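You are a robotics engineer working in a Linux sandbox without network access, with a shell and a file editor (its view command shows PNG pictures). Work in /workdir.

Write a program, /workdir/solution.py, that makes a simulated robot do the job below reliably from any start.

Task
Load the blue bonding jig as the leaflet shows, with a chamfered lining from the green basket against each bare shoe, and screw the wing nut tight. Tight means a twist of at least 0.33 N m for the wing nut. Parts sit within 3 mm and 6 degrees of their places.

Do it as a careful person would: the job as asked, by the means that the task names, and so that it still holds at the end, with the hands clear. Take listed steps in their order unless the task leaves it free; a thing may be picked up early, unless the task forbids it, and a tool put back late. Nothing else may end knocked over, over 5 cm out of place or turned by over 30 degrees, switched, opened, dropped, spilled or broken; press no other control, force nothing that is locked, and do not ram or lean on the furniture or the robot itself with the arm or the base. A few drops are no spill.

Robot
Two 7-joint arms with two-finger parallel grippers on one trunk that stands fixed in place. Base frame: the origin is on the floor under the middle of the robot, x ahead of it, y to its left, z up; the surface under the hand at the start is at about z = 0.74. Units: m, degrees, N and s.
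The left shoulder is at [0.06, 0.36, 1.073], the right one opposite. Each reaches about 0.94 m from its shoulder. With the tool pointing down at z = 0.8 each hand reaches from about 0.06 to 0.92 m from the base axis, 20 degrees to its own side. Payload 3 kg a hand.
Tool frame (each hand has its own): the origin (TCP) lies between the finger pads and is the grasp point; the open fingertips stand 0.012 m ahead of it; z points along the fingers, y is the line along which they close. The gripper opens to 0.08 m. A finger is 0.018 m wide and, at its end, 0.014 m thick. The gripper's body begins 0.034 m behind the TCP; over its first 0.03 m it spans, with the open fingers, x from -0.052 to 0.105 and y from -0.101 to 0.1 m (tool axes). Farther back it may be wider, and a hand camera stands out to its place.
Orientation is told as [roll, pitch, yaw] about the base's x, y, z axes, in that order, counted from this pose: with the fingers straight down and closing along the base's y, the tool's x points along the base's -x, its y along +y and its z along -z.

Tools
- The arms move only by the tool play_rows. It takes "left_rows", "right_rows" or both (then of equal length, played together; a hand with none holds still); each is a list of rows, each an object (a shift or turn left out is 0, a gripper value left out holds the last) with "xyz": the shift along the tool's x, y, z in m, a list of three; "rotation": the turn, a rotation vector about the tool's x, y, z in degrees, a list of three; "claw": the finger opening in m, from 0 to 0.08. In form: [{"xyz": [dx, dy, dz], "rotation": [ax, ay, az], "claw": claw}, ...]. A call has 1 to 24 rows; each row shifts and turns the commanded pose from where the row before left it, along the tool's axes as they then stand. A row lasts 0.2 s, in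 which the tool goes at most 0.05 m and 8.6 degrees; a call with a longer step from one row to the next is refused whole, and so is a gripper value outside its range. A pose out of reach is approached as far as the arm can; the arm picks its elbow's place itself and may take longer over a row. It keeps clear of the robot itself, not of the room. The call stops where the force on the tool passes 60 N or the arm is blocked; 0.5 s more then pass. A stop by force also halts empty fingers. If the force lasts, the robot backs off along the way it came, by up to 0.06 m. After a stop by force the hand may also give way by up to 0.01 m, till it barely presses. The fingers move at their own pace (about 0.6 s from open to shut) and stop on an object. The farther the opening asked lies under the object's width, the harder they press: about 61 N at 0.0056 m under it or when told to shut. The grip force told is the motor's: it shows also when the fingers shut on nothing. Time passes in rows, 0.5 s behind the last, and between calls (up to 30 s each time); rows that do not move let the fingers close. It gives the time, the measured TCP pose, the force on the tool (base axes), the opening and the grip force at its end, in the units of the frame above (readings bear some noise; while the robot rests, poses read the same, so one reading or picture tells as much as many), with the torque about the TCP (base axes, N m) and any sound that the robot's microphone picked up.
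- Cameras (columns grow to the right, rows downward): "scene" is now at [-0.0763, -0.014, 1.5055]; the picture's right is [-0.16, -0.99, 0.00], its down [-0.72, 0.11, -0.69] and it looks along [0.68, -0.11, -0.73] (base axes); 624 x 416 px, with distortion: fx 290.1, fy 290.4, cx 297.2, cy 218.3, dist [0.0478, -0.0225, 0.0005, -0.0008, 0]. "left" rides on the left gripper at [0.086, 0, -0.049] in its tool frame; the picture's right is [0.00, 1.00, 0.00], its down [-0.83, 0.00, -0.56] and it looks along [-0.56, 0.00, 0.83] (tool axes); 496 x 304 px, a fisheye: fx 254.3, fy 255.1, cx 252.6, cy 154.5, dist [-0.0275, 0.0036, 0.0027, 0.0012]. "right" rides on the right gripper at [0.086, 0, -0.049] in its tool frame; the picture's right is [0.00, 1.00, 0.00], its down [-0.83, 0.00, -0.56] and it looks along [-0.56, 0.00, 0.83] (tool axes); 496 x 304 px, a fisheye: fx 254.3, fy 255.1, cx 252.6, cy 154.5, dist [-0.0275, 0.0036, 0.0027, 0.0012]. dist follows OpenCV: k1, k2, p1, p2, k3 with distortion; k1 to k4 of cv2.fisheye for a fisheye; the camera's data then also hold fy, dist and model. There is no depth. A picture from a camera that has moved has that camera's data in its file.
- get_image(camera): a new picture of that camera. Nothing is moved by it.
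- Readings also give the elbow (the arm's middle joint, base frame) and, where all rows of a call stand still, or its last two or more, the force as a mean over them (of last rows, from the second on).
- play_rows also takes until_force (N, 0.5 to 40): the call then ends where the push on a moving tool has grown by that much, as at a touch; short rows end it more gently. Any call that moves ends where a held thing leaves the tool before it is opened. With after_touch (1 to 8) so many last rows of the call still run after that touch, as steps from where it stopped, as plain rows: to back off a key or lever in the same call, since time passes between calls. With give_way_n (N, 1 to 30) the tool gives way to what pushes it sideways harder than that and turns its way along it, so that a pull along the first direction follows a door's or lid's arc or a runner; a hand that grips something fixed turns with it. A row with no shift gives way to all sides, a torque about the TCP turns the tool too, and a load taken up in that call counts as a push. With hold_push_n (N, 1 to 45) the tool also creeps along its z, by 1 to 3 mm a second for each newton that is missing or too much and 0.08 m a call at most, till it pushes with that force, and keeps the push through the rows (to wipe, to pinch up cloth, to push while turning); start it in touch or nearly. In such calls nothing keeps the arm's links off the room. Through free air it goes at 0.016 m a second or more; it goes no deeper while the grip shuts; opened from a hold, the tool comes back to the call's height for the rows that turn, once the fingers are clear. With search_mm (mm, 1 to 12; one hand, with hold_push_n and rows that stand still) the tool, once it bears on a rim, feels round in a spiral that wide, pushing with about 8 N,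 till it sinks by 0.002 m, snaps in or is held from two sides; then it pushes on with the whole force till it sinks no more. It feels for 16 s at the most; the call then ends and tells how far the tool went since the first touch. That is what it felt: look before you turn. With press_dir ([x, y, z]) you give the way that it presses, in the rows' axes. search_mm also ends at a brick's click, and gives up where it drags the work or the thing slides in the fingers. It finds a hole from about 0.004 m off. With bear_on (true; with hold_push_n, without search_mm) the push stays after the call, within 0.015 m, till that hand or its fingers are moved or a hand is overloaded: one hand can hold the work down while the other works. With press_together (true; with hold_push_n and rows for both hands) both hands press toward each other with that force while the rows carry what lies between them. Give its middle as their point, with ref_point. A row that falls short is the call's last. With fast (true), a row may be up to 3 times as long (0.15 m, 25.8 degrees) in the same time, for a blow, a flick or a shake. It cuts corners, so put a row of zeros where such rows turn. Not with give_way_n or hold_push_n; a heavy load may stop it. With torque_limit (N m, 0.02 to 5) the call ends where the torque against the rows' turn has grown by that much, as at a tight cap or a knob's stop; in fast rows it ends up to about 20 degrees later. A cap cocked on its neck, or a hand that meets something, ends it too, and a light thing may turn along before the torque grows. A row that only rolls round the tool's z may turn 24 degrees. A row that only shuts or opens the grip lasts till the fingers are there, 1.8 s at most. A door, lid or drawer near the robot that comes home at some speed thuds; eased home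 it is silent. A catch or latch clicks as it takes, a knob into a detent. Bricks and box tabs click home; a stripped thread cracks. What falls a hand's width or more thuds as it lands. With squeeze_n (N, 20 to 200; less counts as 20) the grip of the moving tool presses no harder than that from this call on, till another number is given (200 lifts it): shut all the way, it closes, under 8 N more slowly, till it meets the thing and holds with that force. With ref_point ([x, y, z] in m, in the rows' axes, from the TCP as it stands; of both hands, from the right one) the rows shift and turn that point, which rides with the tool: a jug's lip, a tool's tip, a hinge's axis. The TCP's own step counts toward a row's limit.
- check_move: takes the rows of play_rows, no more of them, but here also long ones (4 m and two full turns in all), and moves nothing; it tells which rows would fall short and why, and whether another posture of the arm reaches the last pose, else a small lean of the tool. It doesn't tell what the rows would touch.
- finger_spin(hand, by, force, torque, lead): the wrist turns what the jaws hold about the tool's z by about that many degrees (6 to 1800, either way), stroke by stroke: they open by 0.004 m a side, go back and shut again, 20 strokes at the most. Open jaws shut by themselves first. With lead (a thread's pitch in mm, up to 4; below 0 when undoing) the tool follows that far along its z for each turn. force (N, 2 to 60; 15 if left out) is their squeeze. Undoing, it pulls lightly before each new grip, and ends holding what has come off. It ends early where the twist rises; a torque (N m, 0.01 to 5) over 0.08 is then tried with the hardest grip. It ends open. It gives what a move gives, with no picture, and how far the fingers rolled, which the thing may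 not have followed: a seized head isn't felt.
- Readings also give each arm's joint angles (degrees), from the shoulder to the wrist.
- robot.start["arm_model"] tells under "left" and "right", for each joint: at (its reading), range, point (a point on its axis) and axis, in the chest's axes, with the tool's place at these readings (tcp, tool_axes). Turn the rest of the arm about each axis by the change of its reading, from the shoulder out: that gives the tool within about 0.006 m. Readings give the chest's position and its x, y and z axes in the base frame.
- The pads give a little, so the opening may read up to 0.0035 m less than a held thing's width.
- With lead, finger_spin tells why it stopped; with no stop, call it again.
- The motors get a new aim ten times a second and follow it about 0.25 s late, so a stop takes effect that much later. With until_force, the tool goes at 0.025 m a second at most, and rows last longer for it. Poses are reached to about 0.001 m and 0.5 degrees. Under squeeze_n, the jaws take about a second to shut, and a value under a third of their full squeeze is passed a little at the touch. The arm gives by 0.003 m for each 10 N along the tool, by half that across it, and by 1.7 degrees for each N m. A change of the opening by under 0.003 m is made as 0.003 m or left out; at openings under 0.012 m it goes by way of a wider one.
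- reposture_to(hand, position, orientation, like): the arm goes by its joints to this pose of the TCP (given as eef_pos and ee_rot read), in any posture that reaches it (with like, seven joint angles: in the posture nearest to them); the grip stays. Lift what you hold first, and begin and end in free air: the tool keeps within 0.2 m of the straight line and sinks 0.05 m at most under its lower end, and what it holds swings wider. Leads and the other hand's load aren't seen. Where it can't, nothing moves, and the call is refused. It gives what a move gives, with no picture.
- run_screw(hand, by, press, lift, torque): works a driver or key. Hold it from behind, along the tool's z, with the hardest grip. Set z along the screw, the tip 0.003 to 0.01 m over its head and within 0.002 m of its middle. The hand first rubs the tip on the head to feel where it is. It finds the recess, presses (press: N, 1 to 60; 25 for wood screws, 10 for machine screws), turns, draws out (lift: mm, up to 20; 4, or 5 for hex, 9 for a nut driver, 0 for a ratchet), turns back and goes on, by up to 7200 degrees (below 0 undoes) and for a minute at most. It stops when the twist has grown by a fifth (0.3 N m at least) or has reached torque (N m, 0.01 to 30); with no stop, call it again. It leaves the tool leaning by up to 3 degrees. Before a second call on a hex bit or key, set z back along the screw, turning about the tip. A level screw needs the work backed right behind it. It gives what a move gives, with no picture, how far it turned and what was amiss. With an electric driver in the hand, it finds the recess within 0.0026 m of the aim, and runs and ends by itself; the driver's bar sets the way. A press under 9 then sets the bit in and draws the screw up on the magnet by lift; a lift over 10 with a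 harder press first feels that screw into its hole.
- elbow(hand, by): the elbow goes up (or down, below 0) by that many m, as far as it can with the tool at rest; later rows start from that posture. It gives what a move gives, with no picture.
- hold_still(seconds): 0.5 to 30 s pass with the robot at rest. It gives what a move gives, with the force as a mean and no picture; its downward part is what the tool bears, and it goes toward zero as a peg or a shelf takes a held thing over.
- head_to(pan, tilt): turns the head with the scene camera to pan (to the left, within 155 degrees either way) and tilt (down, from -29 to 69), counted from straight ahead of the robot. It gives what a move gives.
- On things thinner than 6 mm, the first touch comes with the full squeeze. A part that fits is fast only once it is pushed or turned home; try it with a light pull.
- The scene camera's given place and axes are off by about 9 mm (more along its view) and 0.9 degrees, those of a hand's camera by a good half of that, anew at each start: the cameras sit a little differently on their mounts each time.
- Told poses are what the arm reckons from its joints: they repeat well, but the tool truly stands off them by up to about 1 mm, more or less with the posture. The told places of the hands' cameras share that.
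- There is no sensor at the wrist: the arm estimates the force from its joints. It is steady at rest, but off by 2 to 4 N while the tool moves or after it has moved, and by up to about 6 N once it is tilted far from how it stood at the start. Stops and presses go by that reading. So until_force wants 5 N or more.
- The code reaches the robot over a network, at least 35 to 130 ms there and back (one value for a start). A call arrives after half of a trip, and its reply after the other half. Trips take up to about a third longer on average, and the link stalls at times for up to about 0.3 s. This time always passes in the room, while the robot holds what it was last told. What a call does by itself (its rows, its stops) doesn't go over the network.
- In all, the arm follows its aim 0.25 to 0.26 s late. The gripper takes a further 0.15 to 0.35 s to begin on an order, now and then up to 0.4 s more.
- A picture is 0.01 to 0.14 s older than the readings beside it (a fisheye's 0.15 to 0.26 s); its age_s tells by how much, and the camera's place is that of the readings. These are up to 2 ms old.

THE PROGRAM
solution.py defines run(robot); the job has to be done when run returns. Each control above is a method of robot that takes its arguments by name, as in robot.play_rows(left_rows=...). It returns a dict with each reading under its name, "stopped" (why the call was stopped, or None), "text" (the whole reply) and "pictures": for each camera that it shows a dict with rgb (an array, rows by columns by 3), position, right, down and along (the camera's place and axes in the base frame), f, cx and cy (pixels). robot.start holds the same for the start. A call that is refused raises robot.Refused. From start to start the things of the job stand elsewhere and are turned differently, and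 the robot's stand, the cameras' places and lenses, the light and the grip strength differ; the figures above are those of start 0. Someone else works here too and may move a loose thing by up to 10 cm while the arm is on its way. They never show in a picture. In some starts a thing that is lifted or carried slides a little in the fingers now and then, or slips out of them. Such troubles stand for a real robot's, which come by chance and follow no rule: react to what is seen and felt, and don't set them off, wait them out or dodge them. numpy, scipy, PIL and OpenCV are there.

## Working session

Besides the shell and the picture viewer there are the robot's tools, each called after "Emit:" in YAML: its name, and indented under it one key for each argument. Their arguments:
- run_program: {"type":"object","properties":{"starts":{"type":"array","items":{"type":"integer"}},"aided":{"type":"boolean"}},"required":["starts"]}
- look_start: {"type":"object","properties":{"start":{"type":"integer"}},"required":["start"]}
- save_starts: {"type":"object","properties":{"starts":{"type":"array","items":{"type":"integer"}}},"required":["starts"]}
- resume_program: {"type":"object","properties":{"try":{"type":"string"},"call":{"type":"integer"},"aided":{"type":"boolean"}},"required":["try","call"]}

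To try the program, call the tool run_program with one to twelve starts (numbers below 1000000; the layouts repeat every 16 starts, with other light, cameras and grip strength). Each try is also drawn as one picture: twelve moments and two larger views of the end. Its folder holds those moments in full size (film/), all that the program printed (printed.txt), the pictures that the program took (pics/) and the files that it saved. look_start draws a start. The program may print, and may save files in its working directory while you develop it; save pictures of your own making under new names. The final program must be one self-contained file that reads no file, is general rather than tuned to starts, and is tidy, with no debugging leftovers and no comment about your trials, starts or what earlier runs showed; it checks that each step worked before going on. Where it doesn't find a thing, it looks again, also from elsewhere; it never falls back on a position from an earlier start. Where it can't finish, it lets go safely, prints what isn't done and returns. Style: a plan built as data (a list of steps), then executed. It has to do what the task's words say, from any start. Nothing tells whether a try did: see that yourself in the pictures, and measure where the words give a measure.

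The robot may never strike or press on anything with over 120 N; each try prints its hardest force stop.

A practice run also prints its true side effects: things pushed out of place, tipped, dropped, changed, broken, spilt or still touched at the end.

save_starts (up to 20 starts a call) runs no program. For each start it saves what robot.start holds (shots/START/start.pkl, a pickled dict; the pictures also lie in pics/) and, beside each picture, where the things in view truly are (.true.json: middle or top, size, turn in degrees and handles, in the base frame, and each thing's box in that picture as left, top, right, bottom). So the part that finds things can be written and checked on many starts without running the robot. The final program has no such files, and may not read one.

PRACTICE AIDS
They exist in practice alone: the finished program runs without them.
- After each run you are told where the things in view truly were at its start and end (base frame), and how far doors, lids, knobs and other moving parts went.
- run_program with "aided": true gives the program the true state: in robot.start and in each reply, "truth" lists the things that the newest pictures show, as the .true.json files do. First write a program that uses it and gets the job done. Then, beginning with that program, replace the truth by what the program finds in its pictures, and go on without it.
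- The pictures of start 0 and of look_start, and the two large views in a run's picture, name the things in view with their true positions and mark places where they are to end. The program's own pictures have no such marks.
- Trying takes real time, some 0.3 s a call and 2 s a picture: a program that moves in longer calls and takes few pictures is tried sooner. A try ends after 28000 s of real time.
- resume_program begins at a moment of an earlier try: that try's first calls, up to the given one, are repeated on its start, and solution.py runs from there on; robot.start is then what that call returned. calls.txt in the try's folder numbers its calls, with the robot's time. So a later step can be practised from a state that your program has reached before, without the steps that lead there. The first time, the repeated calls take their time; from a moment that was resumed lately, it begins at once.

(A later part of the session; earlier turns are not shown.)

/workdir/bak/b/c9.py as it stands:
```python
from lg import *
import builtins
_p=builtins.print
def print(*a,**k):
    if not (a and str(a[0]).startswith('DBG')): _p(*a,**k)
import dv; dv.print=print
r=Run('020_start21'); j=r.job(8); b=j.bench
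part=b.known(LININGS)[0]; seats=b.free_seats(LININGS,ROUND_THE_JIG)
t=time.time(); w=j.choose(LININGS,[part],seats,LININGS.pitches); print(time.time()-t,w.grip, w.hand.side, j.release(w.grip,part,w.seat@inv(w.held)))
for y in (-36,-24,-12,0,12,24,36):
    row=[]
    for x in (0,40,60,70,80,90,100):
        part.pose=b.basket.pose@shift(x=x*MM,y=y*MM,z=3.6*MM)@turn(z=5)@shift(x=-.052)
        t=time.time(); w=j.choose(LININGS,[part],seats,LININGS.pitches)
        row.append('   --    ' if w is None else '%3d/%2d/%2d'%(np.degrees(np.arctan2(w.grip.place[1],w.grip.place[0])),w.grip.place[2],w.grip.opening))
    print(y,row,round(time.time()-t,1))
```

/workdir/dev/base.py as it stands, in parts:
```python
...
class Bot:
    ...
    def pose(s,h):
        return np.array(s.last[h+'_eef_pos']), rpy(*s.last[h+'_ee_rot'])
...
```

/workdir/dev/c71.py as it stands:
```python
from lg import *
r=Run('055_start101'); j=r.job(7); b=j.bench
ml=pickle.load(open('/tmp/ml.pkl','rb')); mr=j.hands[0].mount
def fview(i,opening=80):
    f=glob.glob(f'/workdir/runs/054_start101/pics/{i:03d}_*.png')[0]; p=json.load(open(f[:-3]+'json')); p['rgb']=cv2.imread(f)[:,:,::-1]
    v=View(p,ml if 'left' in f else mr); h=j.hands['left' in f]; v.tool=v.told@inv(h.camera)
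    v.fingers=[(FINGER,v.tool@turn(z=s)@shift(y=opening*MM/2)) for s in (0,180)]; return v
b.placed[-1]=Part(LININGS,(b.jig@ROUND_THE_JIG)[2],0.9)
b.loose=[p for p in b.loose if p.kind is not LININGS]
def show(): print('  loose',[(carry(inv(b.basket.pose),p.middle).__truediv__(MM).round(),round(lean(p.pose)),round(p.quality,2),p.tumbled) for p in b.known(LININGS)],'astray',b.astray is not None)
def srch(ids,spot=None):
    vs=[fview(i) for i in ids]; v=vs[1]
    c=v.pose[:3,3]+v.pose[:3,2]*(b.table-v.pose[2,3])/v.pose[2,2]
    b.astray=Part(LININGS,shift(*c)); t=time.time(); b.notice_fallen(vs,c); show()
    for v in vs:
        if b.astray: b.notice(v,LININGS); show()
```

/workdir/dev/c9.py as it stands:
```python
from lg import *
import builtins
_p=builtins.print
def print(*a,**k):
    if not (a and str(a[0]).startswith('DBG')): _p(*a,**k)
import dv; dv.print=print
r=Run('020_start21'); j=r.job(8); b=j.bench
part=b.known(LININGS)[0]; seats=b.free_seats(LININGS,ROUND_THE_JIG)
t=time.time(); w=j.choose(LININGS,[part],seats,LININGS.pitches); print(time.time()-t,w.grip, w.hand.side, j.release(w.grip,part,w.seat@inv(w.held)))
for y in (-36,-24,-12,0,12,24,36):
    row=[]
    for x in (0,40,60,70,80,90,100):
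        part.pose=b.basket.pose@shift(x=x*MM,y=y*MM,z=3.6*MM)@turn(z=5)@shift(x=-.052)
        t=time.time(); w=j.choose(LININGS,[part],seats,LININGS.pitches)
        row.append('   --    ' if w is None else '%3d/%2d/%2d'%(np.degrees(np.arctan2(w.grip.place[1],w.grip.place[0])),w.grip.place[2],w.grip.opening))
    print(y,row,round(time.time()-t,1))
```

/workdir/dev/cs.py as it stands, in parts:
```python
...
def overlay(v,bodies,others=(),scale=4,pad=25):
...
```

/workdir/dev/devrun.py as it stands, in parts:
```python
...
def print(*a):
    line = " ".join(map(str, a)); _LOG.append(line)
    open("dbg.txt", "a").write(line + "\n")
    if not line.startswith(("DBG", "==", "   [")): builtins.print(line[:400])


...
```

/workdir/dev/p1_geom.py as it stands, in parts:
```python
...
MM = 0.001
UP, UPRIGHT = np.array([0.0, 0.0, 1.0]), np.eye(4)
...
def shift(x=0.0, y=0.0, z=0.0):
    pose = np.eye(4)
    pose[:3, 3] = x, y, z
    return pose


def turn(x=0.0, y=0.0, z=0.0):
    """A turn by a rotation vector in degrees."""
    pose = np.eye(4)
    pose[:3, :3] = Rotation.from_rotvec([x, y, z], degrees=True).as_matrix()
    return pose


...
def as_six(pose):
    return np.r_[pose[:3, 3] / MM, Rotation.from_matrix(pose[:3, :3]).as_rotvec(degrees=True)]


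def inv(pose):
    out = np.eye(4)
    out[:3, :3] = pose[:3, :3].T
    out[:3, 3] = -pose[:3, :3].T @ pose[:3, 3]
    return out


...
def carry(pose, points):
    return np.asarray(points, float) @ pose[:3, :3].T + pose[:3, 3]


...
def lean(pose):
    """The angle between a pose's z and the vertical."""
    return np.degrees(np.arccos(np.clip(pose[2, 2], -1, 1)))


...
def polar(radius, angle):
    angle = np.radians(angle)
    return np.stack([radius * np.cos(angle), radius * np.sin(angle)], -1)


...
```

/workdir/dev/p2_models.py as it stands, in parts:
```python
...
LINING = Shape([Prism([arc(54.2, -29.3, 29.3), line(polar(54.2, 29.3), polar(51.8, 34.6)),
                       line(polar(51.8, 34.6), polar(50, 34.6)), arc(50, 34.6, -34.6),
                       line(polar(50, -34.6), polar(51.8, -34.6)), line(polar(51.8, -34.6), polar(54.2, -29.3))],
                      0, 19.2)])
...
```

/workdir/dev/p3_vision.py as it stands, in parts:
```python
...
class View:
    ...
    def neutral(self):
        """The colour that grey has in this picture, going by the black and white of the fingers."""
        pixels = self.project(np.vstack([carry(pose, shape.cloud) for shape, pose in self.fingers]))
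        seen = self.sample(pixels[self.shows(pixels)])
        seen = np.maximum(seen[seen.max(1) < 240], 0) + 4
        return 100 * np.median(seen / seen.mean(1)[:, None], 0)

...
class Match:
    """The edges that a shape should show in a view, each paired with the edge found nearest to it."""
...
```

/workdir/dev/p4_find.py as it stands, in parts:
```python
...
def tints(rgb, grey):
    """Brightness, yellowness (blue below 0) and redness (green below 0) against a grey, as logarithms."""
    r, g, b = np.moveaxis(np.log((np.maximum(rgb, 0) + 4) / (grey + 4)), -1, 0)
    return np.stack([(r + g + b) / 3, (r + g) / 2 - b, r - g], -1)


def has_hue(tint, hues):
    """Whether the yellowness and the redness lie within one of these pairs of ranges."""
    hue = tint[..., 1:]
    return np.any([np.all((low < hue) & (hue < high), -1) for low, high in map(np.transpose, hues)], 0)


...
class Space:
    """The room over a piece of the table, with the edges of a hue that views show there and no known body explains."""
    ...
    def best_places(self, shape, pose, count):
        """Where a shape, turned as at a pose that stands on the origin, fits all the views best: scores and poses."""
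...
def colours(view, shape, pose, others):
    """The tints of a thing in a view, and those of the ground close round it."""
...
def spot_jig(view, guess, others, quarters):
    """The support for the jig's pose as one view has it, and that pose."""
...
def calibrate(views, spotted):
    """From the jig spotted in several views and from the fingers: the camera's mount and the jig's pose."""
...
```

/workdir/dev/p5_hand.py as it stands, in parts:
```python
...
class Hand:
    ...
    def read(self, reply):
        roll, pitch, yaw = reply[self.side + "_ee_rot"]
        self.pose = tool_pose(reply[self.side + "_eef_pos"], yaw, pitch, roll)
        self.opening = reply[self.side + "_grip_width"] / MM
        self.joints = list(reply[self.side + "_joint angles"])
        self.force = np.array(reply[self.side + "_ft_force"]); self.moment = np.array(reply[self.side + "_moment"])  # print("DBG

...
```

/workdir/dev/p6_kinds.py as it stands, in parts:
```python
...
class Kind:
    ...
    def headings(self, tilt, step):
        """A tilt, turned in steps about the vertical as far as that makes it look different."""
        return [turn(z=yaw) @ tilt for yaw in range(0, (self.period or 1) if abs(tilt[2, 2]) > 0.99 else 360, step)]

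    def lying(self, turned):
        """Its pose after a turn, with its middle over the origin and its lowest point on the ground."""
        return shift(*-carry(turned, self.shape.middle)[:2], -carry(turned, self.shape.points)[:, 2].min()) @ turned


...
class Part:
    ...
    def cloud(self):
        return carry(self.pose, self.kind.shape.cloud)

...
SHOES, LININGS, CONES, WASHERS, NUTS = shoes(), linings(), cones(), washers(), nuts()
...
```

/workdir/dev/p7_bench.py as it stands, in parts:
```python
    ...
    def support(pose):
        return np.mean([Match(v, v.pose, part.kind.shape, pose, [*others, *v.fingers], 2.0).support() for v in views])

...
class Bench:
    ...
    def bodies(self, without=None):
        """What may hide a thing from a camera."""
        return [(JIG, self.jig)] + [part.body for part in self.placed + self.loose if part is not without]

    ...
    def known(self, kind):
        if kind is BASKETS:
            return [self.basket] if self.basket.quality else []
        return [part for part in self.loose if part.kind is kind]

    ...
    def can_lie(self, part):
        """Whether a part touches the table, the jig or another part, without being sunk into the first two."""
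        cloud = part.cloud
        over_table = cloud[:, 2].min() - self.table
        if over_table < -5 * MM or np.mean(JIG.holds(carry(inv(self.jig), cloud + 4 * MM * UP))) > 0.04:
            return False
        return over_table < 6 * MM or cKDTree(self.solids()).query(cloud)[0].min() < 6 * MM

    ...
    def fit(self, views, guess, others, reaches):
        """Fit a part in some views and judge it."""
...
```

```bash
cd /workdir/dev && grep -n "^def \|^class " p3_vision.py p4_find.py p2_models.py p5_hand.py | tr '\n' ' '; sed -n '/^class Space/,/^def \|^class [A-RT-Z]/p' p4_find.py; sed -n '/^def colours/,/^def /p;/^def has_hue/,/^def /p;/^def hidden/,/^def /p;/^def visible/,/^def /p' p3_vision.py p4_find.py; sed -n '/^class Shape/,/^def /p' p2_models.py
```

```text
p3_vision.py:5:class View: p3_vision.py:74:def in_sight(points, eye, bodies): p3_vision.py:89:class Match: p3_vision.py:146:def fit_edges(sightings, spread, reaches): p3_vision.py:165:def edge_field(rgb, blur, faint=2.5): p3_vision.py:173:def doubled_normal(run): p3_vision.py:179:def expected_edges(view, shape, pose, others, most=200): p3_vision.py:189:def best_shift(views, shape, poses, shifts, others=(), blur=1.0): p3_vision.py:204:def best_turn(views, shape, pose, steps, shifts, others): p3_vision.py:212:def grid(*spans, step=1.0): p4_find.py:5:class Map: p4_find.py:22:def tints(rgb, grey): p4_find.py:28:def has_hue(tint, hues): p4_find.py:34:def tinted_map(view, area, height): p4_find.py:40:def find_blue_plate(view, area, height): p4_find.py:62:def find_boards(view, area, table, beyond): p4_find.py:84:def scan(view, area, shape, tint, height, yaws, count): p4_find.py:130:class Space: p4_find.py:174:def colours(view, shape, pose, others): p4_find.py:189:def refine_in_all(views, shape, pose, others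, spread, reaches): p4_find.py:198:def refine(view, shape, pose, others, spread, reaches=(3, 2, 1.5)): p4_find.py:203:def spot_jig(view, guess, others, quarters): p4_find.py:214:def calibrate(views, spotted): p5_hand.py:17:class Trouble(Exception): p5_hand.py:21:class Hopeless(Trouble): p5_hand.py:25:def tool_pose(point, yaw, pitch=0.0, roll=0.0): p5_hand.py:29:def raised(pose, by): p5_hand.py:33:def at_least(pose, height): p5_hand.py:37:def yaw_of(pose): p5_hand.py:42:def yaw_and_tilt(pose): p5_hand.py:47:def hand_boxes(opening, narrowest=None): p5_hand.py:53:def lowest(pose, boxes): p5_hand.py:58:def gap(pose, boxes, points): p5_hand.py:66:def crowding(pose, boxes, clouds): p5_hand.py:77:def cheapest(options, extra): p5_hand.py:89:class Hand: class Space:
    """The room over a piece of the table, with the edges of a hue that views show there and no known body explains."""
    CELL, HALF, RISE, BORDER, WAYS = 0.002, 60, 33, 34, polar(1, np.arange(0, 360, 45))

    def __init__(self, views, centre, bodies, hues):
        self.views, self.centre, self.edges = views, centre, []
        side = np.arange(-self.HALF - self.BORDER, self.HALF + self.BORDER + 1)
        z, y, x = np.meshgrid(np.arange(self.RISE + self.BORDER), side, side, indexing="ij")
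        self.cells = centre + self.CELL * np.stack([x, y, z], -1)
        known = np.zeros(z.shape, bool)
        at = self.index(np.vstack([carry(pose, shape.points) for shape, pose in bodies]))
        known[tuple(at[np.all((at >= 0) & (at < z.shape), 1)].T)] = True
        unknown, inner = ~maximum_filter(known, 3), slice(self.BORDER, -self.BORDER)
        borne = (z <= maximum_filter((z * known).max(0), 25) + 8)[:self.RISE:2, inner, inner]
        self.borne = borne[borne.any((1, 2))]       # where a part's lowest point can be without hanging in the air
        for view in views:
            free = view.usable.copy()
            for shape, pose in view.fingers:
                cv2.fillConvexPoly(free, cv2.convexHull(view.project(carry(pose, shape.points)).astype(np.int32)), 0)
            hued = has_hue(tints(cv2.GaussianBlur(view.rgb, (0, 0), 1.0), view.neutral()), hues).astype(np.uint8)
            field = view.edges(2.0) * (cv2.erode(free, np.ones((9, 9))) & cv2.dilate(hued, np.ones((9, 9))))[..., None]
            found = np.stack([view.sample(view.project(layer), field, cv2.INTER_LINEAR) for layer in self.cells])
            self.edges.append([(100 * found @ way * unknown).astype(np.int16) for way in self.WAYS])

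    def index(self, points):
        return np.round((points - self.cells[0, 0, 0]) / self.CELL).astype(int)[:, ::-1]

    def best_places(self, shape, pose, count):
        """Where a shape, turned as at a pose that stands on the origin, fits all the views best: scores and poses."""
        pose, high, wide = shift(*self.centre) @ pose, 2 * len(self.borne), 2 * self.HALF + 1
        scores, tried = np.zeros(self.borne.shape, np.int16), 1
        for view, edges in zip(self.views, self.edges):
            points, wanted = expected_edges(view, shape, pose, [], 100)
            tried += len(points)
            cells = self.index(points) - [0, self.HALF, self.HALF]
            for (z, y, x), way in zip(cells, np.argmax(wanted @ self.WAYS.T, 1)):
                scores += edges[way][z:z + high:2, y:y + wide, x:x + wide]
        scores *= self.borne
        for _ in range(count):
            z, y, x = np.unravel_index(scores.argmax(), scores.shape)
            yield scores.max() / tried, shift(*self.CELL * np.array([x - self.HALF, y - self.HALF, 2 * z])) @ pose
            scores[:, max(y - 6, 0):y + 7, max(x - 6, 0):x + 7] = 0


def colours(view, shape, pose, others):
def has_hue(tint, hues):
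    """Whether the yellowness and the redness lie within one of these pairs of ranges."""
    hue = tint[..., 1:]
    return np.any([np.all((low < hue) & (hue < high), -1) for low, high in map(np.transpose, hues)], 0)


def tinted_map(view, area, height):
def colours(view, shape, pose, others):
    """The tints of a thing in a view, and those of the ground close round it."""
    eye, cloud = view.pose[:3, 3], carry(pose, shape.cloud)
    floor = cloud[:, 2].min() - MM
    shadow = (eye + (cloud - eye) * ((floor - eye[2]) / (cloud[:, 2:] - eye[2])))[:, :2]
    low, high = shadow.min(0) - 6 * MM, shadow.max(0) + 6 * MM
    points = np.stack(np.meshgrid(*np.linspace(low, high, 45).T, floor), -1).reshape(-1, 3)
    points = points[view.shows(view.project(points)) & in_sight(points, eye, view.fingers)]
    covered = ~in_sight(points, eye, [(shape, pose)])
    if min(covered.sum(), (~covered).sum()) < 10:
        return np.zeros((2, 3))
    seen = tints(view.sample(view.project(points)), view.neutral())
    return np.array([np.median(seen[covered], 0), np.median(seen[~covered], 0)])


def refine_in_all(views, shape, pose, others, spread, reaches):
```

```bash
cd /workdir/dev && sed -n '74,212p' p3_vision.py; sed -n '/^class Shape/,/^def /p' p*.py | head -70; sed -n '1,88p' p5_hand.py; cat c36.py
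```

```text
def in_sight(points, eye, bodies):
    """Which points no body (shape, pose) hides from the eye."""
    clear = np.ones(len(points), bool)
    for shape, pose in bodies:
        starts = carry(inv(pose), points)
        rays = carry(inv(pose), eye) - starts
        rays = rays / np.linalg.norm(rays, axis=1)[:, None] + 1e-12
        planes = (shape.box[:, None] - starts) / rays
        entry, leave = np.maximum(planes.min(0).max(1), 0), planes.max(0).min(1)
        test = clear & (entry < leave)
        path = starts[test, None] + rays[test, None] * (entry[test, None] + SIGHT_STEPS)[..., None]
        clear[test] = ~shape.holds(path).any(1)
    return clear


class Match:
    """The edges that a shape should show in a view, each paired with the edge found nearest to it."""
    PITCH = 0.5

    def __init__(self, view, camera, shape, pose, others, reach):
        self.view = view
        to_camera = inv(camera) @ pose
        points, tangents, curve = shape.edges(inv(to_camera)[:3, 3])
        pixels = view.pixels(carry(to_camera, points))
        keep = view.shows(pixels)
        keep[keep] = in_sight(carry(pose, points[keep]), camera[:3, 3], [(shape, pose), *others])
        self.points, self.tangents, self.curve, pixels = points[keep], tangents[keep], curve[keep], pixels[keep]
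        self.count = len(pixels)
        if self.count < 5:
            self.normals, self.targets = np.zeros((self.count, 2)), pixels
            self.weights = self.strength = self.offsets = np.zeros(self.count)
            return
        run = view.pixels(carry(to_camera, self.points + self.tangents * EDGE_STEP * MM)) - pixels
        length = np.linalg.norm(run, axis=1) + 1e-9
        self.normals = np.c_[-run[:, 1], run[:, 0]] / length[:, None]
        self.offsets, self.strength = self.search(pixels, reach)
        self.targets = pixels + self.normals * self.offsets[:, None]
        self.weights = np.clip((self.strength - 1.5) / 6, 0, 1) * np.sqrt(np.minimum(length, 2.0) / 2)
        self.weights *= np.where(self.crowded(pixels), 0.25, 1.0)

    def search(self, pixels, reach):
        """Across each edge point: the offset and strength of the best change of colour."""
        steps = np.arange(-reach - 1.5, reach + 1.6, self.PITCH)
        probes = pixels[:, None] + self.normals[:, None] * steps[:, None]
        profiles = self.view.sample(probes)
        breaks = np.flatnonzero((np.diff(self.curve) != 0) | (np.linalg.norm(np.diff(pixels, axis=0), axis=1) > 6))
        profiles = np.vstack([uniform_filter1d(p, 5, 0, mode="nearest") for p in np.split(profiles, breaks + 1)])
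        change = np.linalg.norm(profiles[:, 4:] + profiles[:, 3:-1] - profiles[:, 1:-3] - profiles[:, :-4], axis=2) / 3
        steps = steps[3:-3]
        left, mid, right = change[:, :-2], change[:, 1:-1], change[:, 2:]
        peaks = np.where((mid >= left) & (mid >= right) & self.view.shows(probes[:, 3:-3]), mid, 0)
        best = np.arange(len(pixels)), np.argmax(np.minimum(peaks, 25) * np.exp(-(steps / reach) ** 2), 1)
        fine = 0.5 * (left[best] - right[best]) / np.minimum(left[best] - 2 * mid[best] + right[best], -1e-6)
        return steps[best[1]] + np.clip(fine, -1, 1) * self.PITCH, peaks[best]

    def crowded(self, pixels):
        """Edge points that have another edge running close beside them."""
        a, b = cKDTree(pixels).query_pairs(2.5, output_type="ndarray").T
        beside = (self.curve[a] != self.curve[b]) & (np.abs(np.sum(self.normals[a] * self.normals[b], 1)) > 0.7)
        flags = np.zeros(len(pixels), bool)
        flags[a[beside]] = flags[b[beside]] = True
        return flags

    def errors(self, camera, pose):
        pixels = self.view.pixels(carry(inv(camera) @ pose, self.points))
        return np.sum((pixels - self.targets) * self.normals, 1)

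    def support(self):
        """The share of the expected edge points that the picture bears out."""
        return float(np.mean((np.abs(self.offsets) < 1.0) & (self.strength > 3.5))) if self.count >= 5 else 0.0


def fit_edges(sightings, spread, reaches):
    """Find the unknowns x (0 expected, spread each) that lay the models' edges on the pictures'.

    sightings(x) lists (view, camera pose, shape, pose, other bodies). Returns x and the last matches.
    """
    spread = np.array(spread, float)
    x = np.zeros(len(spread))
    for reach in reaches:
        matches = [Match(*sighting, reach) for sighting in sightings(x)]
        for _ in range(3):
            errors = lambda y: np.concatenate([m.errors(s[1], s[3]) for m, s in zip(matches, sightings(y))])
            now = errors(x)
            slopes = np.stack([errors(x + 0.01 * step) - now for step in np.eye(len(x))], 1) / 0.01
            weights = np.concatenate([m.weights for m in matches]) ** 2 / (1 + (now / (0.3 * reach)) ** 2) ** 2
            normal = slopes.T @ (slopes * weights[:, None]) + np.diag(spread ** -2)
            x = x - np.linalg.solve(normal, slopes.T @ (weights * now) + x / spread ** 2)
    return x, [Match(*sighting, 2.0) for sighting in sightings(x)]


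def edge_field(rgb, blur, faint=2.5):
    """Per pixel the edge's doubled direction as a vector: long at a clear edge, short at a faint one."""
    smooth = cv2.GaussianBlur(rgb, (0, 0), 0.8)
    gx, gy = (cv2.Sobel(smooth, cv2.CV_32F, *order, scale=0.125) for order in ((1, 0), (0, 1)))
    field = np.dstack([(gx * gx - gy * gy).sum(2), 2 * (gx * gy).sum(2)])
    return cv2.GaussianBlur(field / ((gx * gx + gy * gy).sum(2) + faint ** 2)[..., None], (0, 0), blur)


def doubled_normal(run):
    """The doubled direction, as in edge_field, of edges that run along these picture vectors."""
    angle = 2 * np.arctan2(run[..., 0], -run[..., 1])
    return np.stack([np.cos(angle), np.sin(angle)], -1)


def expected_edges(view, shape, pose, others, most=200):
    """Some points on the edges that a view should show of a shape, and their doubled directions there."""
    eye = view.pose[:3, 3]
    points, tangents, _ = shape.edges(carry(inv(pose), eye))
    points, tangents = carry(pose, points[::2]), tangents[::2] @ pose[:3, :3].T
    keep = in_sight(points, eye, [(shape, pose), *others]) & view.shows(view.project(points))
    keep = np.flatnonzero(keep)[::1 + keep.sum() // most]
    return points[keep], doubled_normal(view.project(points[keep] + tangents[keep] * MM) - view.project(points[keep]))


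def best_shift(views, shape, poses, shifts, others=(), blur=1.0):
    """Try each pose at each shift (base frame); return the best score and pose."""
    best = -1.0, poses[0]
    for pose in poses:
        scores, count = np.zeros(len(shifts)), 0
        for view in views:
            points, wanted = expected_edges(view, shape, pose, [*others, *view.fingers])
            if len(points) >= 8:
                found = view.sample(view.project(points + shifts[:, None]), view.edges(blur), cv2.INTER_LINEAR)
                scores, count = scores + np.einsum("spk,pk->s", found, wanted), count + len(points)
        if count and scores.max() / count > best[0]:
            best = scores.max() / count, shift(*shifts[scores.argmax()]) @ pose
    return best


def best_turn(views, shape, pose, steps, shifts, others):
    """For each of the steps (degrees), turn and shift a pose the way that fits best."""
    for step in steps:
        poses = [pose @ about(shape.middle, turn(*step * axis)) for axis in (np.zeros(3), *np.eye(3), *-np.eye(3))]
        pose = best_shift(views, shape, poses, shifts, others)[1]
    return pose


def grid(*spans, step=1.0):
class Shape:
    """Solids and painted lines that make up one thing; points go in and out in metres."""

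    def __init__(self, solids, marks=()):
        self.solids, self.marks = solids, list(marks)
        self.points = self.edges(np.array([0.3, 0.2, 0.5]))[0]
        self.box = np.array([self.points.min(0) - MM, self.points.max(0) + MM])
        self.middle = self.box.mean(0)
        cells = np.stack(np.meshgrid(*(np.arange(a, b, 2.5 * MM) for a, b in self.box.T)), -1).reshape(-1, 3)
        cells = cells[self.holds(cells)]
        skin = [~self.holds(cells + 2.5 * MM * way) for way in np.vstack([np.eye(3), -np.eye(3)])]
        self.cloud = np.vstack([self.points[::2], cells[np.any(skin, 0)][::3]])

    def holds(self, points):
        inside = np.all((points > self.box[0]) & (points < self.box[1]), -1)
        near = points[inside] / MM
        inside[inside] = np.any([s.holds(carry(inv(s.place), near)) for s in self.solids], 0)
        return inside

    def edges(self, eye):
        """Points on the creases and outlines seen from eye, their tangents, and each one's curve."""
        found = list(self.marks)
        for solid in self.solids:
            found += [(carry(solid.place, p), t @ solid.place[:3, :3].T)
                      for p, t in solid.edges(carry(inv(solid.place), eye / MM))]
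        curve = np.concatenate([np.full(len(p), i) for i, (p, _) in enumerate(found)])
        return np.vstack([p for p, _ in found]) * MM, np.vstack([t for _, t in found]), curve


def polygon(corners):


# ---------------------------------------------------------------- the hands

DOWN = turn(y=180)
FINGERTIP, OPEN = 12.0, 80.0
FINGER_BOXES = np.array([[(-9, 0, -4), (9, 14, 12)], [(-10, 6, -13), (10, 21, -4)],
                         [(-10.5, 11, -36), (10.5, 26, -13)]])
BODY_BOXES = MM * np.array([[(-19, -102, -116), (19, 102, -34)], [(-31, -80, -105), (31, 80, -70)],
                            [(-53, -18, -82), (-28, 18, -44)], [(72, -14, -84), (110, 14, -49)],
                            [(25, -6, -98), (80, 6, -68)], [(-50, -50, -280), (50, 90, -105)]])
STRIDE, LOADED_STRIDE, NEAR_STRIDE, CREEP, SWING = 40.0, 25.0, 10.0, 1.7, 8.0
TOUCH, FIRM_TOUCH = 8.0, 12.0
UPPER_ARM, FOREARM, FOREARM_CRANK, WRIST_OFFSET, HAND_LENGTH = 0.327, 0.393, 12.0, 0.088, 0.207


class Trouble(Exception):
    """An attempt that has to be given up and made anew."""


class Hopeless(Trouble):
    """A trouble that no new attempt will mend."""


def tool_pose(point, yaw, pitch=0.0, roll=0.0):
    return shift(*point) @ turn(z=yaw) @ turn(y=pitch) @ turn(x=roll) @ DOWN


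def raised(pose, by):
    return shift(z=by * MM) @ pose


def at_least(pose, height):
    return shift(z=max(height - pose[2, 3], 0)) @ pose


def yaw_of(pose):
    """The heading of a tool that points more or less down."""
    return np.degrees(np.arctan2(-pose[1, 0] - pose[0, 1], pose[1, 1] - pose[0, 0]))


def yaw_and_tilt(pose):
    """A tool's orientation as a heading and a tilt (rotation vector) from pointing down at that heading."""
    return yaw_of(pose), as_six(turn(z=-yaw_of(pose)) @ pose @ DOWN)[3:]


def hand_boxes(opening, narrowest=None):
    """Boxes (tool frame) round the hand, with the room that its fingers sweep between two openings."""
    finger = FINGER_BOXES + np.array([[0, opening if narrowest is None else narrowest, 0], [0, opening, 0]]) / 2
    return np.concatenate([finger * MM, np.sort(finger * [MM, -MM, MM], 1), BODY_BOXES])


def lowest(pose, boxes):
    """The height of the boxes' lowest corner."""
    return pose[2, 3] + (boxes * pose[2, :3]).min(1).sum(1).min()


def gap(pose, boxes, points):
    """The least distance (mm, 40 at most) from the points to the boxes."""
    points = carry(inv(pose), points)
    points = points[np.all((points > boxes.min((0, 1)) - 0.04) & (points < boxes.max((0, 1)) + 0.04), 1)]
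    beyond = np.maximum(np.maximum(boxes[:, :1] - points, points - boxes[:, 1:]), 0)
    return np.sqrt(np.einsum("bpk,bpk->bp", beyond, beyond).min(initial=0.04 ** 2)) / MM


def crowding(pose, boxes, clouds):
    """How close the boxes come to the clouds (points, margin); infinite inside a margin."""
    cost = 0.0
    for points, margin in clouds:
        spare = gap(pose, boxes, points) / margin - 1
        if spare < 0:
            return np.inf
        cost += 2 * np.exp(-1.5 * spare)
    return cost


def cheapest(options, extra):
    """Of the options (cost, item) the one that costs least together with extra(item); (inf, None) if none does."""
    best = np.inf, None
    for cost, item in sorted(options, key=lambda option: option[0]):
        if cost >= best[0]:
            break
        cost += extra(item)
        if cost < best[0]:
            best = cost, item
    return best


exec(open('cs.py').read())
last=None; ims=[]
for name,(recs,spot,state) in cases('fallen',sys.argv[1]):
    key=(name,state['astray'][1].tobytes())
    if len(sys.argv)>2:
        if str(recs[0]['i']) not in sys.argv[2:]: continue
    elif key==last: continue
    last=key
    b=mkbench(state); vs=[mkview(r) for r in recs]; k=b.astray.kind; lines=[]
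    dv.print=lambda *a: lines.append(' '.join(map(str,a[1:3])))
    t=time.time(); b.notice_fallen(vs,spot)
    tr={(tuple(x['centre']),x['tilt']) for r in recs for x in r['truth'] or [] if k.name.split()[-1]==x['name'].split()[-1] and np.linalg.norm(x['centre']-spot)<0.15}
    print(name,recs[0]['i'],k.name,round(time.time()-t),'s',' | '.join(lines).replace('  ',' '),tr if len(tr)==1 else '',flush=True)
```

```bash
cd /workdir/dev && grep -n "colours(" p*.py && cat > c73.py <<'E'
exec(open('c71.py').read())
exec(open('cs.py').read().split("def overlay")[1].join(["def overlay",""]))
vs=[fview(i) for i in (234,236,240,242)]
for v in vs: v.pose=v.told
sp=[spot_jig(v,b.jig,[p.body for p in b.placed],(0,)) for v in vs]; print([round(s[0],2) for s in sp])
ml,jig=calibrate(vs,[s[1] for s in sp]); print(as_six(ml),as_six(inv(b.jig)@jig)); pickle.dump(ml,open('/tmp/ml.pkl','wb'))
vs=[fview(i) for i in (260,262,264)]
srch((260,262,264))
A=b.known(LININGS)[0]
others=b.bodies(); out=[]
for dx in (-24,-20,-16):
  for dy in (-34,-28,-22):
    g=shift(*(b.basket.pose[:3,:3]@[dx*MM,dy*MM,0]))@A.pose
    p=b.fit(vs,Part(LININGS,g,tumbled=True),others,(4,3,2,1.5))
    ms=[Match(v,v.pose,LINING,p.pose,others+v.fingers,2.0) for v in vs]
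    print(dx,dy,(carry(inv(b.basket.pose),p.middle)/MM).round(),round(lean(p.pose)),round(p.quality,2),[round(m.support(),2) for m in ms],[colours(v,*p.body,others)[0] for v in vs]); out.append((np.mean([m.support() for m in ms]),p))
p=max(out,key=lambda o:o[0])[1]
cv2.imwrite('/workdir/v/a.png',np.hstack([overlay(v,[A.body,p.body]) for v in vs]))
E
export OMP_NUM_THREADS=1 OPENBLAS_NUM_THREADS=1; time python c73.py
```

```text
p4_find.py:174:def colours(view, shape, pose, others):
p7_bench.py:215:        thing, ground = colours(view, *part.body, others)
[0.82, 0.79, 0.77, 0.84]
[-0.73  0.14  7.34 -0.41  0.19 -0.31] [ 0.39 -0.42  0.46  0.09 -0.1  -0.19]
DBG fallen 1.63 [612. 217. 754.] 89; 1.61 [612. 217. 754.] 91; 1.13 [602. 187. 753.] 3;
  loose [(array([49., 24., 10.]), 90, np.float64(1.63), False)] astray False
-24 -34 [24.  1. 13.] 90 1.55 [0.7, 0.87, 0.68] [array([-0.23,  0.24,  0.32], dtype=float32), array([-0.45,  0.25,  0.33], dtype=float32), array([-0.32,  0.26,  0.34], dtype=float32)]
-24 -28 [24.  2. 13.] 90 1.58 [0.8, 0.89, 0.71] [array([-0.23,  0.24,  0.32], dtype=float32), array([-0.45,  0.25,  0.33], dtype=float32), array([-0.32,  0.26,  0.34], dtype=float32)]
-24 -22 [24.  2. 11.] 90 1.58 [0.74, 0.91, 0.69] [array([-0.24,  0.24,  0.32], dtype=float32), array([-0.45,  0.25,  0.33], dtype=float32), array([-0.32,  0.26,  0.34], dtype=float32)]
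-20 -34 [ 27. -13.   9.] 91 0.72 [0.6, 0.41, 0.49] [array([-0.19,  0.22,  0.3 ], dtype=float32), array([-0.4 ,  0.22,  0.31], dtype=float32), array([-0.27,  0.25,  0.33], dtype=float32)]
-20 -28 [27. -3. 10.] 90 0.69 [0.46, 0.3, 0.36] [array([-0.24,  0.23,  0.32], dtype=float32), array([-0.44,  0.24,  0.33], dtype=float32), array([-0.31,  0.25,  0.34], dtype=float32)]
-20 -22 [28.  2.  9.] 90 0.76 [0.35, 0.36, 0.43] [array([-0.26,  0.24,  0.33], dtype=float32), array([-0.48,  0.25,  0.33], dtype=float32), array([-0.33,  0.26,  0.35], dtype=float32)]
-16 -34 [34. -9.  9.] 90 0.3 [0.51, 0.37, 0.27] [array([-0.22,  0.21,  0.29], dtype=float32), array([-0.47,  0.22,  0.29], dtype=float32), array([-0.3 ,  0.24,  0.33], dtype=float32)]
-16 -28 [ 29. -15.  11.] 90 0.57 [0.66, 0.44, 0.4] [array([-0.17,  0.2 ,  0.25], dtype=float32), array([-0.4 ,  0.21,  0.28], dtype=float32), array([-0.27,  0.23,  0.32], dtype=float32)]
-16 -22 [31. -9. 11.] 89 0.63 [0.67, 0.45, 0.45] [array([-0.21,  0.21,  0.3 ], dtype=float32), array([-0.46,  0.23,  0.31], dtype=float32), array([-0.3 ,  0.25,  0.33], dtype=float32)]
real	0m28.769s
user	0m28.298s
sys	0m0.416s
```

View /workdir/v/a.png

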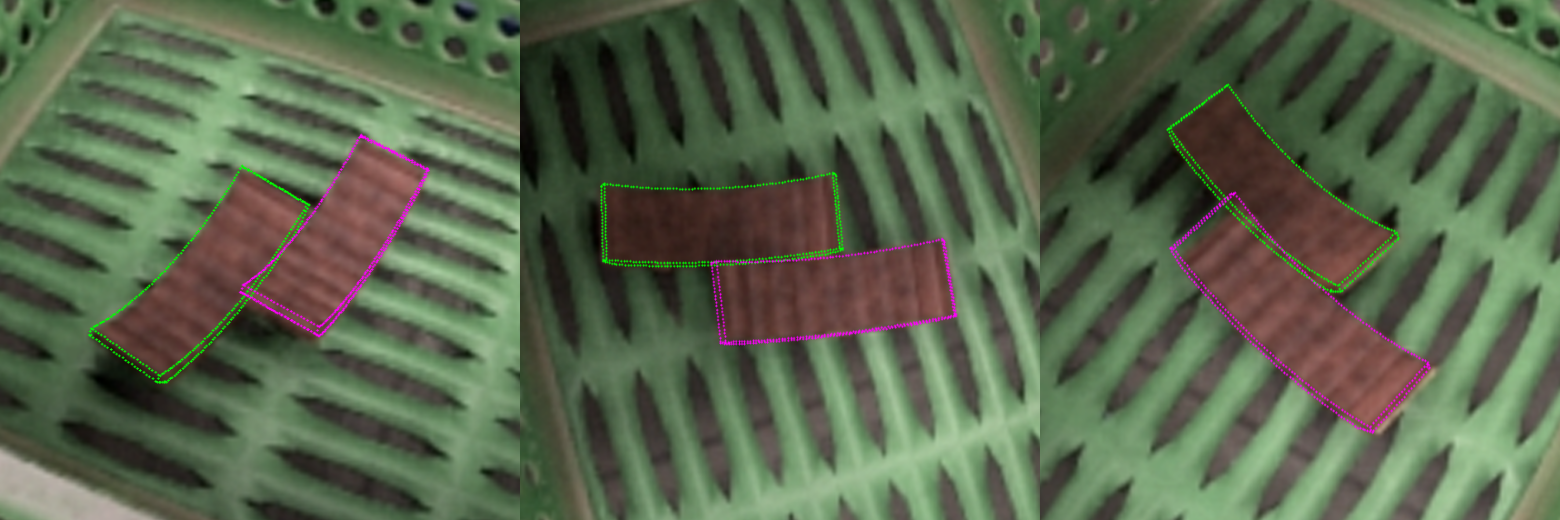

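```bash
cd /workdir/dev && cat > c74.py <<'E'
exec(open('c71.py').read())
vs=[fview(i) for i in (260,262,264)]
srch((260,262,264))
A=b.known(LININGS)[0]
B=b.fit(vs,Part(LININGS,shift(*(b.basket.pose[:3,:3]@[-24*MM,-25*MM,0]))@A.pose,tumbled=True),b.bodies(),(4,3,2,1.5)); print(B.pose, B.quality, b.can_lie(B), (B.cloud[:,2].min()-b.table)/MM)
v=vs[1]; c=v.pose[:3,3]+v.pose[:3,2]*(b.table-v.pose[2,3])/v.pose[2,2]
kind=LININGS
space=Space(vs,c,b.bodies(),kind.hues)
for leanings in ([UPRIGHT], [turn(*polar(18, way)) for way in range(0, 360, 60)]):
  for tilt in (UPRIGHT,*kind.rests):
    poses = [kind.lying(turned) for leaning in leanings for turned in kind.headings(leaning @ tilt, 10)]
    places = [place for pose in poses for place in space.best_places(kind.shape, pose, 1)]
    print(round(tilt[2,0]),[(round(s),*(carry(inv(b.basket.pose),carry(p,LINING.middle))/MM).round().astype(int).tolist()) for s,p in sorted(places,key=lambda p:-p[0])[:9]])
ims=[]
for view in vs:
    hued = has_hue(tints(cv2.GaussianBlur(view.rgb, (0, 0), 1.0), view.neutral()), kind.hues)
    im=view.rgb.astype(np.uint8)[:,:,::-1].copy(); im[hued]=(255,0,255); ims.append(im[::-1,::-1])
cv2.imwrite('/workdir/v/a.png',np.hstack(ims))
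E
export OMP_NUM_THREADS=1 OPENBLAS_NUM_THREADS=1; time python c74.py; ls cases | tr '\n' ' '; cat c35.py | head -40
```

```text
DBG fallen 1.63 [612. 217. 754.] 89; 1.61 [612. 217. 754.] 91; 1.13 [602. 187. 753.] 3;
  loose [(array([49., 24., 10.]), 90, np.float64(1.63), False)] astray False
[[-0.01  0.14  0.99  0.58]
 [-0.01  0.99 -0.14  0.19]
 [-1.   -0.01 -0.    0.8 ]
 [ 0.    0.    0.    1.  ]] 1.6275948245372827 True 5.289367374440412
0 [(18, 39, 3, 10), (16, 29, 3, 10), (16, 29, -7, 10), (16, 35, -3, 30), (16, 29, -9, 10), (16, 29, -5, 10), (15, 35, -3, 10), (15, 25, 7, 10), (15, 35, -21, 10)]
-1 [(20, 33, -17, 11), (19, 33, -17, 11), (18, 47, 25, 15), (18, 29, -15, 7), (18, 33, -15, 7), (16, 47, 25, 15), (16, 43, 9, 7), (16, 35, 11, 7), (15, 33, -19, 7)]
1 [(18, 31, -19, 7), (18, 31, -19, 7), (17, 33, -17, 7), (17, 31, -17, 7), (14, 25, 1, 19), (14, 31, 17, 7), (14, 25, 5, 19), (14, 31, -17, 7), (11, 27, 1, 15)]
0 [(18, 31, -3, 18), (17, 25, -7, 18), (17, 25, 3, 15), (17, 33, -5, 13), (16, 33, -3, 18), (16, 33, -19, 13), (16, 37, -7, 13), (16, 25, -7, 13), (16, 37, 1, 15)]
-1 [(19, 29, -19, 13), (18, 27, -15, 13), (18, 31, -17, 13), (18, 33, -19, 9), (18, 31, -19, 9), (18, 31, -17, 13), (18, 29, -15, 9), (18, 31, -17, 13), (18, 35, -19, 9)]
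1 [(16, 25, 11, 25), (16, 25, 11, 25), (16, 33, 1, 29), (16, 25, 13, 25), (16, 29, -19, 13), (15, 25, 9, 27), (15, 27, 13, 23), (15, 27, 11, 21), (15, 27, -19, 13)]
029_start32.pkl 030_start39.pkl 030_start40.pkl 030_start41.pkl 030_start42.pkl 030_start43.pkl 030_start44.pkl 030_start45.pkl 030_start46.pkl 030_start47.pkl 030_start48.pkl exec(open('cs.py').read())
n=0;t=time.time(); sup={}
for name,(rec,kind,g,old,state) in cases('held',sys.argv[1]):
    v,b,k=mkview(rec),mkbench(state),K[kind]; grip=Grip(g[0]@shift(z=-12*MM),*g[1:],0,EXACT)
    new=b.held_in(v,k,grip); n+=1
    S=lambda h: 0 if h is None else round(Match(v,v.pose,k.shape,v.tool@h,b.bodies()+v.fingers,2.0).support(),2)
    X=lambda h: None if h is None else as_six(shift(z=-8*MM)@h@grip.pose@shift(z=8*MM)).round(1)
    sup.setdefault(kind,[]).append(S(new))
    if old is None or new is None or np.abs(X(old)-X(new)).max()>0.7 or S(new)<0.6: print(name,rec['i'],kind,S(old),X(old),'->',S(new),X(new))
print(n,time.time()-t,{k:np.percentile(v,[0,10,50]) for k,v in sup.items()})
real	0m24.371s
user	0m23.900s
sys	0m0.456s
```

View /workdir/v/a.png

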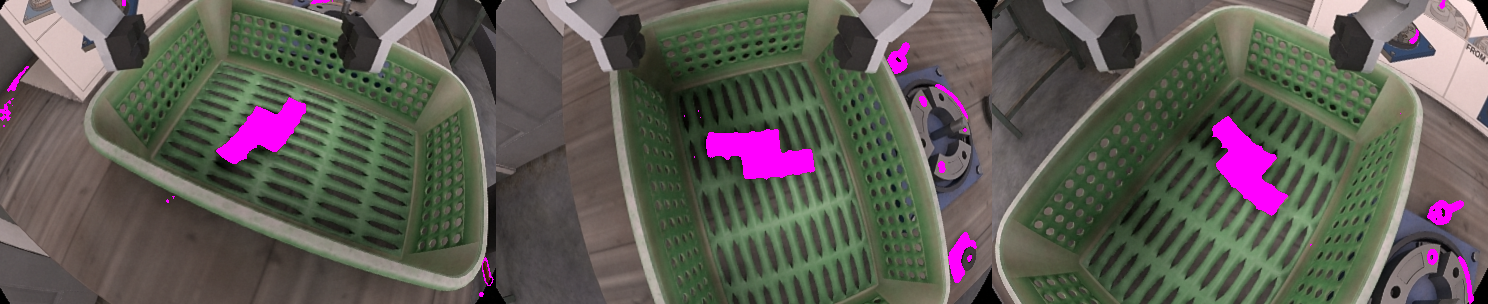

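```bash
cd /workdir/dev && cat > c75.py <<'E'
exec(open('c71.py').read())
exec("def overlay"+open('cs.py').read().split("def overlay")[1])
vs=[fview(i) for i in (260,262,264)]
srch((260,262,264))
A=b.known(LININGS)[0]
B=b.fit(vs,Part(LININGS,shift(*(b.basket.pose[:3,:3]@[-24*MM,-25*MM,0]))@A.pose,tumbled=True),b.bodies(),(4,3,2,1.5))
print(A.pose,A.middle/MM,B.middle/MM)
v=vs[1]; c=v.pose[:3,3]+v.pose[:3,2]*(b.table-v.pose[2,3])/v.pose[2,2]
kind=LININGS
space=Space(vs,c,b.bodies(),kind.hues)
poses = [kind.lying(turned) for turned in kind.headings(kind.rests[0], 10)]
places = sorted([place for pose in poses for place in space.best_places(kind.shape, pose, 1)],key=lambda p:-p[0])
print([(round(s),(carry(p,LINING.middle)/MM).round()) for s,p in space.best_places(kind.shape,kind.lying(B.pose),4)])
print(places[0][1],carry(places[0][1],LINING.middle)/MM)
cv2.imwrite('/workdir/v/a.png',np.hstack([overlay(v,[A.body,B.body,(LINING,places[0][1])]) for v in vs]))
for s,p in places[:6]:
    q=b.fit(vs,Part(kind,p,tumbled=True),b.bodies(),(4,3,2,1.5)); print((q.middle/MM).round(),q.quality)
E
export OMP_NUM_THREADS=1 OPENBLAS_NUM_THREADS=1; time python c75.py
```

```text
DBG fallen 1.63 [612. 217. 754.] 89; 1.61 [612. 217. 754.] 91; 1.13 [602. 187. 753.] 3;
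  loose [(array([49., 24., 10.]), 90, np.float64(1.63), False)] astray False
[[ 0.    0.18  0.98  0.6 ]
 [-0.    0.98 -0.18  0.22]
 [-1.   -0.    0.    0.8 ]
 [ 0.    0.    0.    1.  ]] [611.81 217.   754.29] [587.09 192.62 756.62]
[(18, array([588., 192., 751.])), (16, array([610., 218., 759.])), (8, array([628., 216., 763.])), (7, array([590., 212., 759.]))]
[[ 0.   -1.    0.    0.6 ]
 [ 0.    0.    1.    0.17]
 [-1.    0.    0.    0.8 ]
 [ 0.    0.    0.    1.  ]] [595.83 175.99 755.29]
[604. 177. 757.] 0.0
[604. 177. 757.] 0.0
[611. 217. 758.] 1.5141505268347566
[592. 177. 750.] 0.0
[605. 177. 752.] 0.0
[611. 217. 758.] 1.512063177364138
real	0m18.817s
user	0m18.408s
sys	0m0.404s
```

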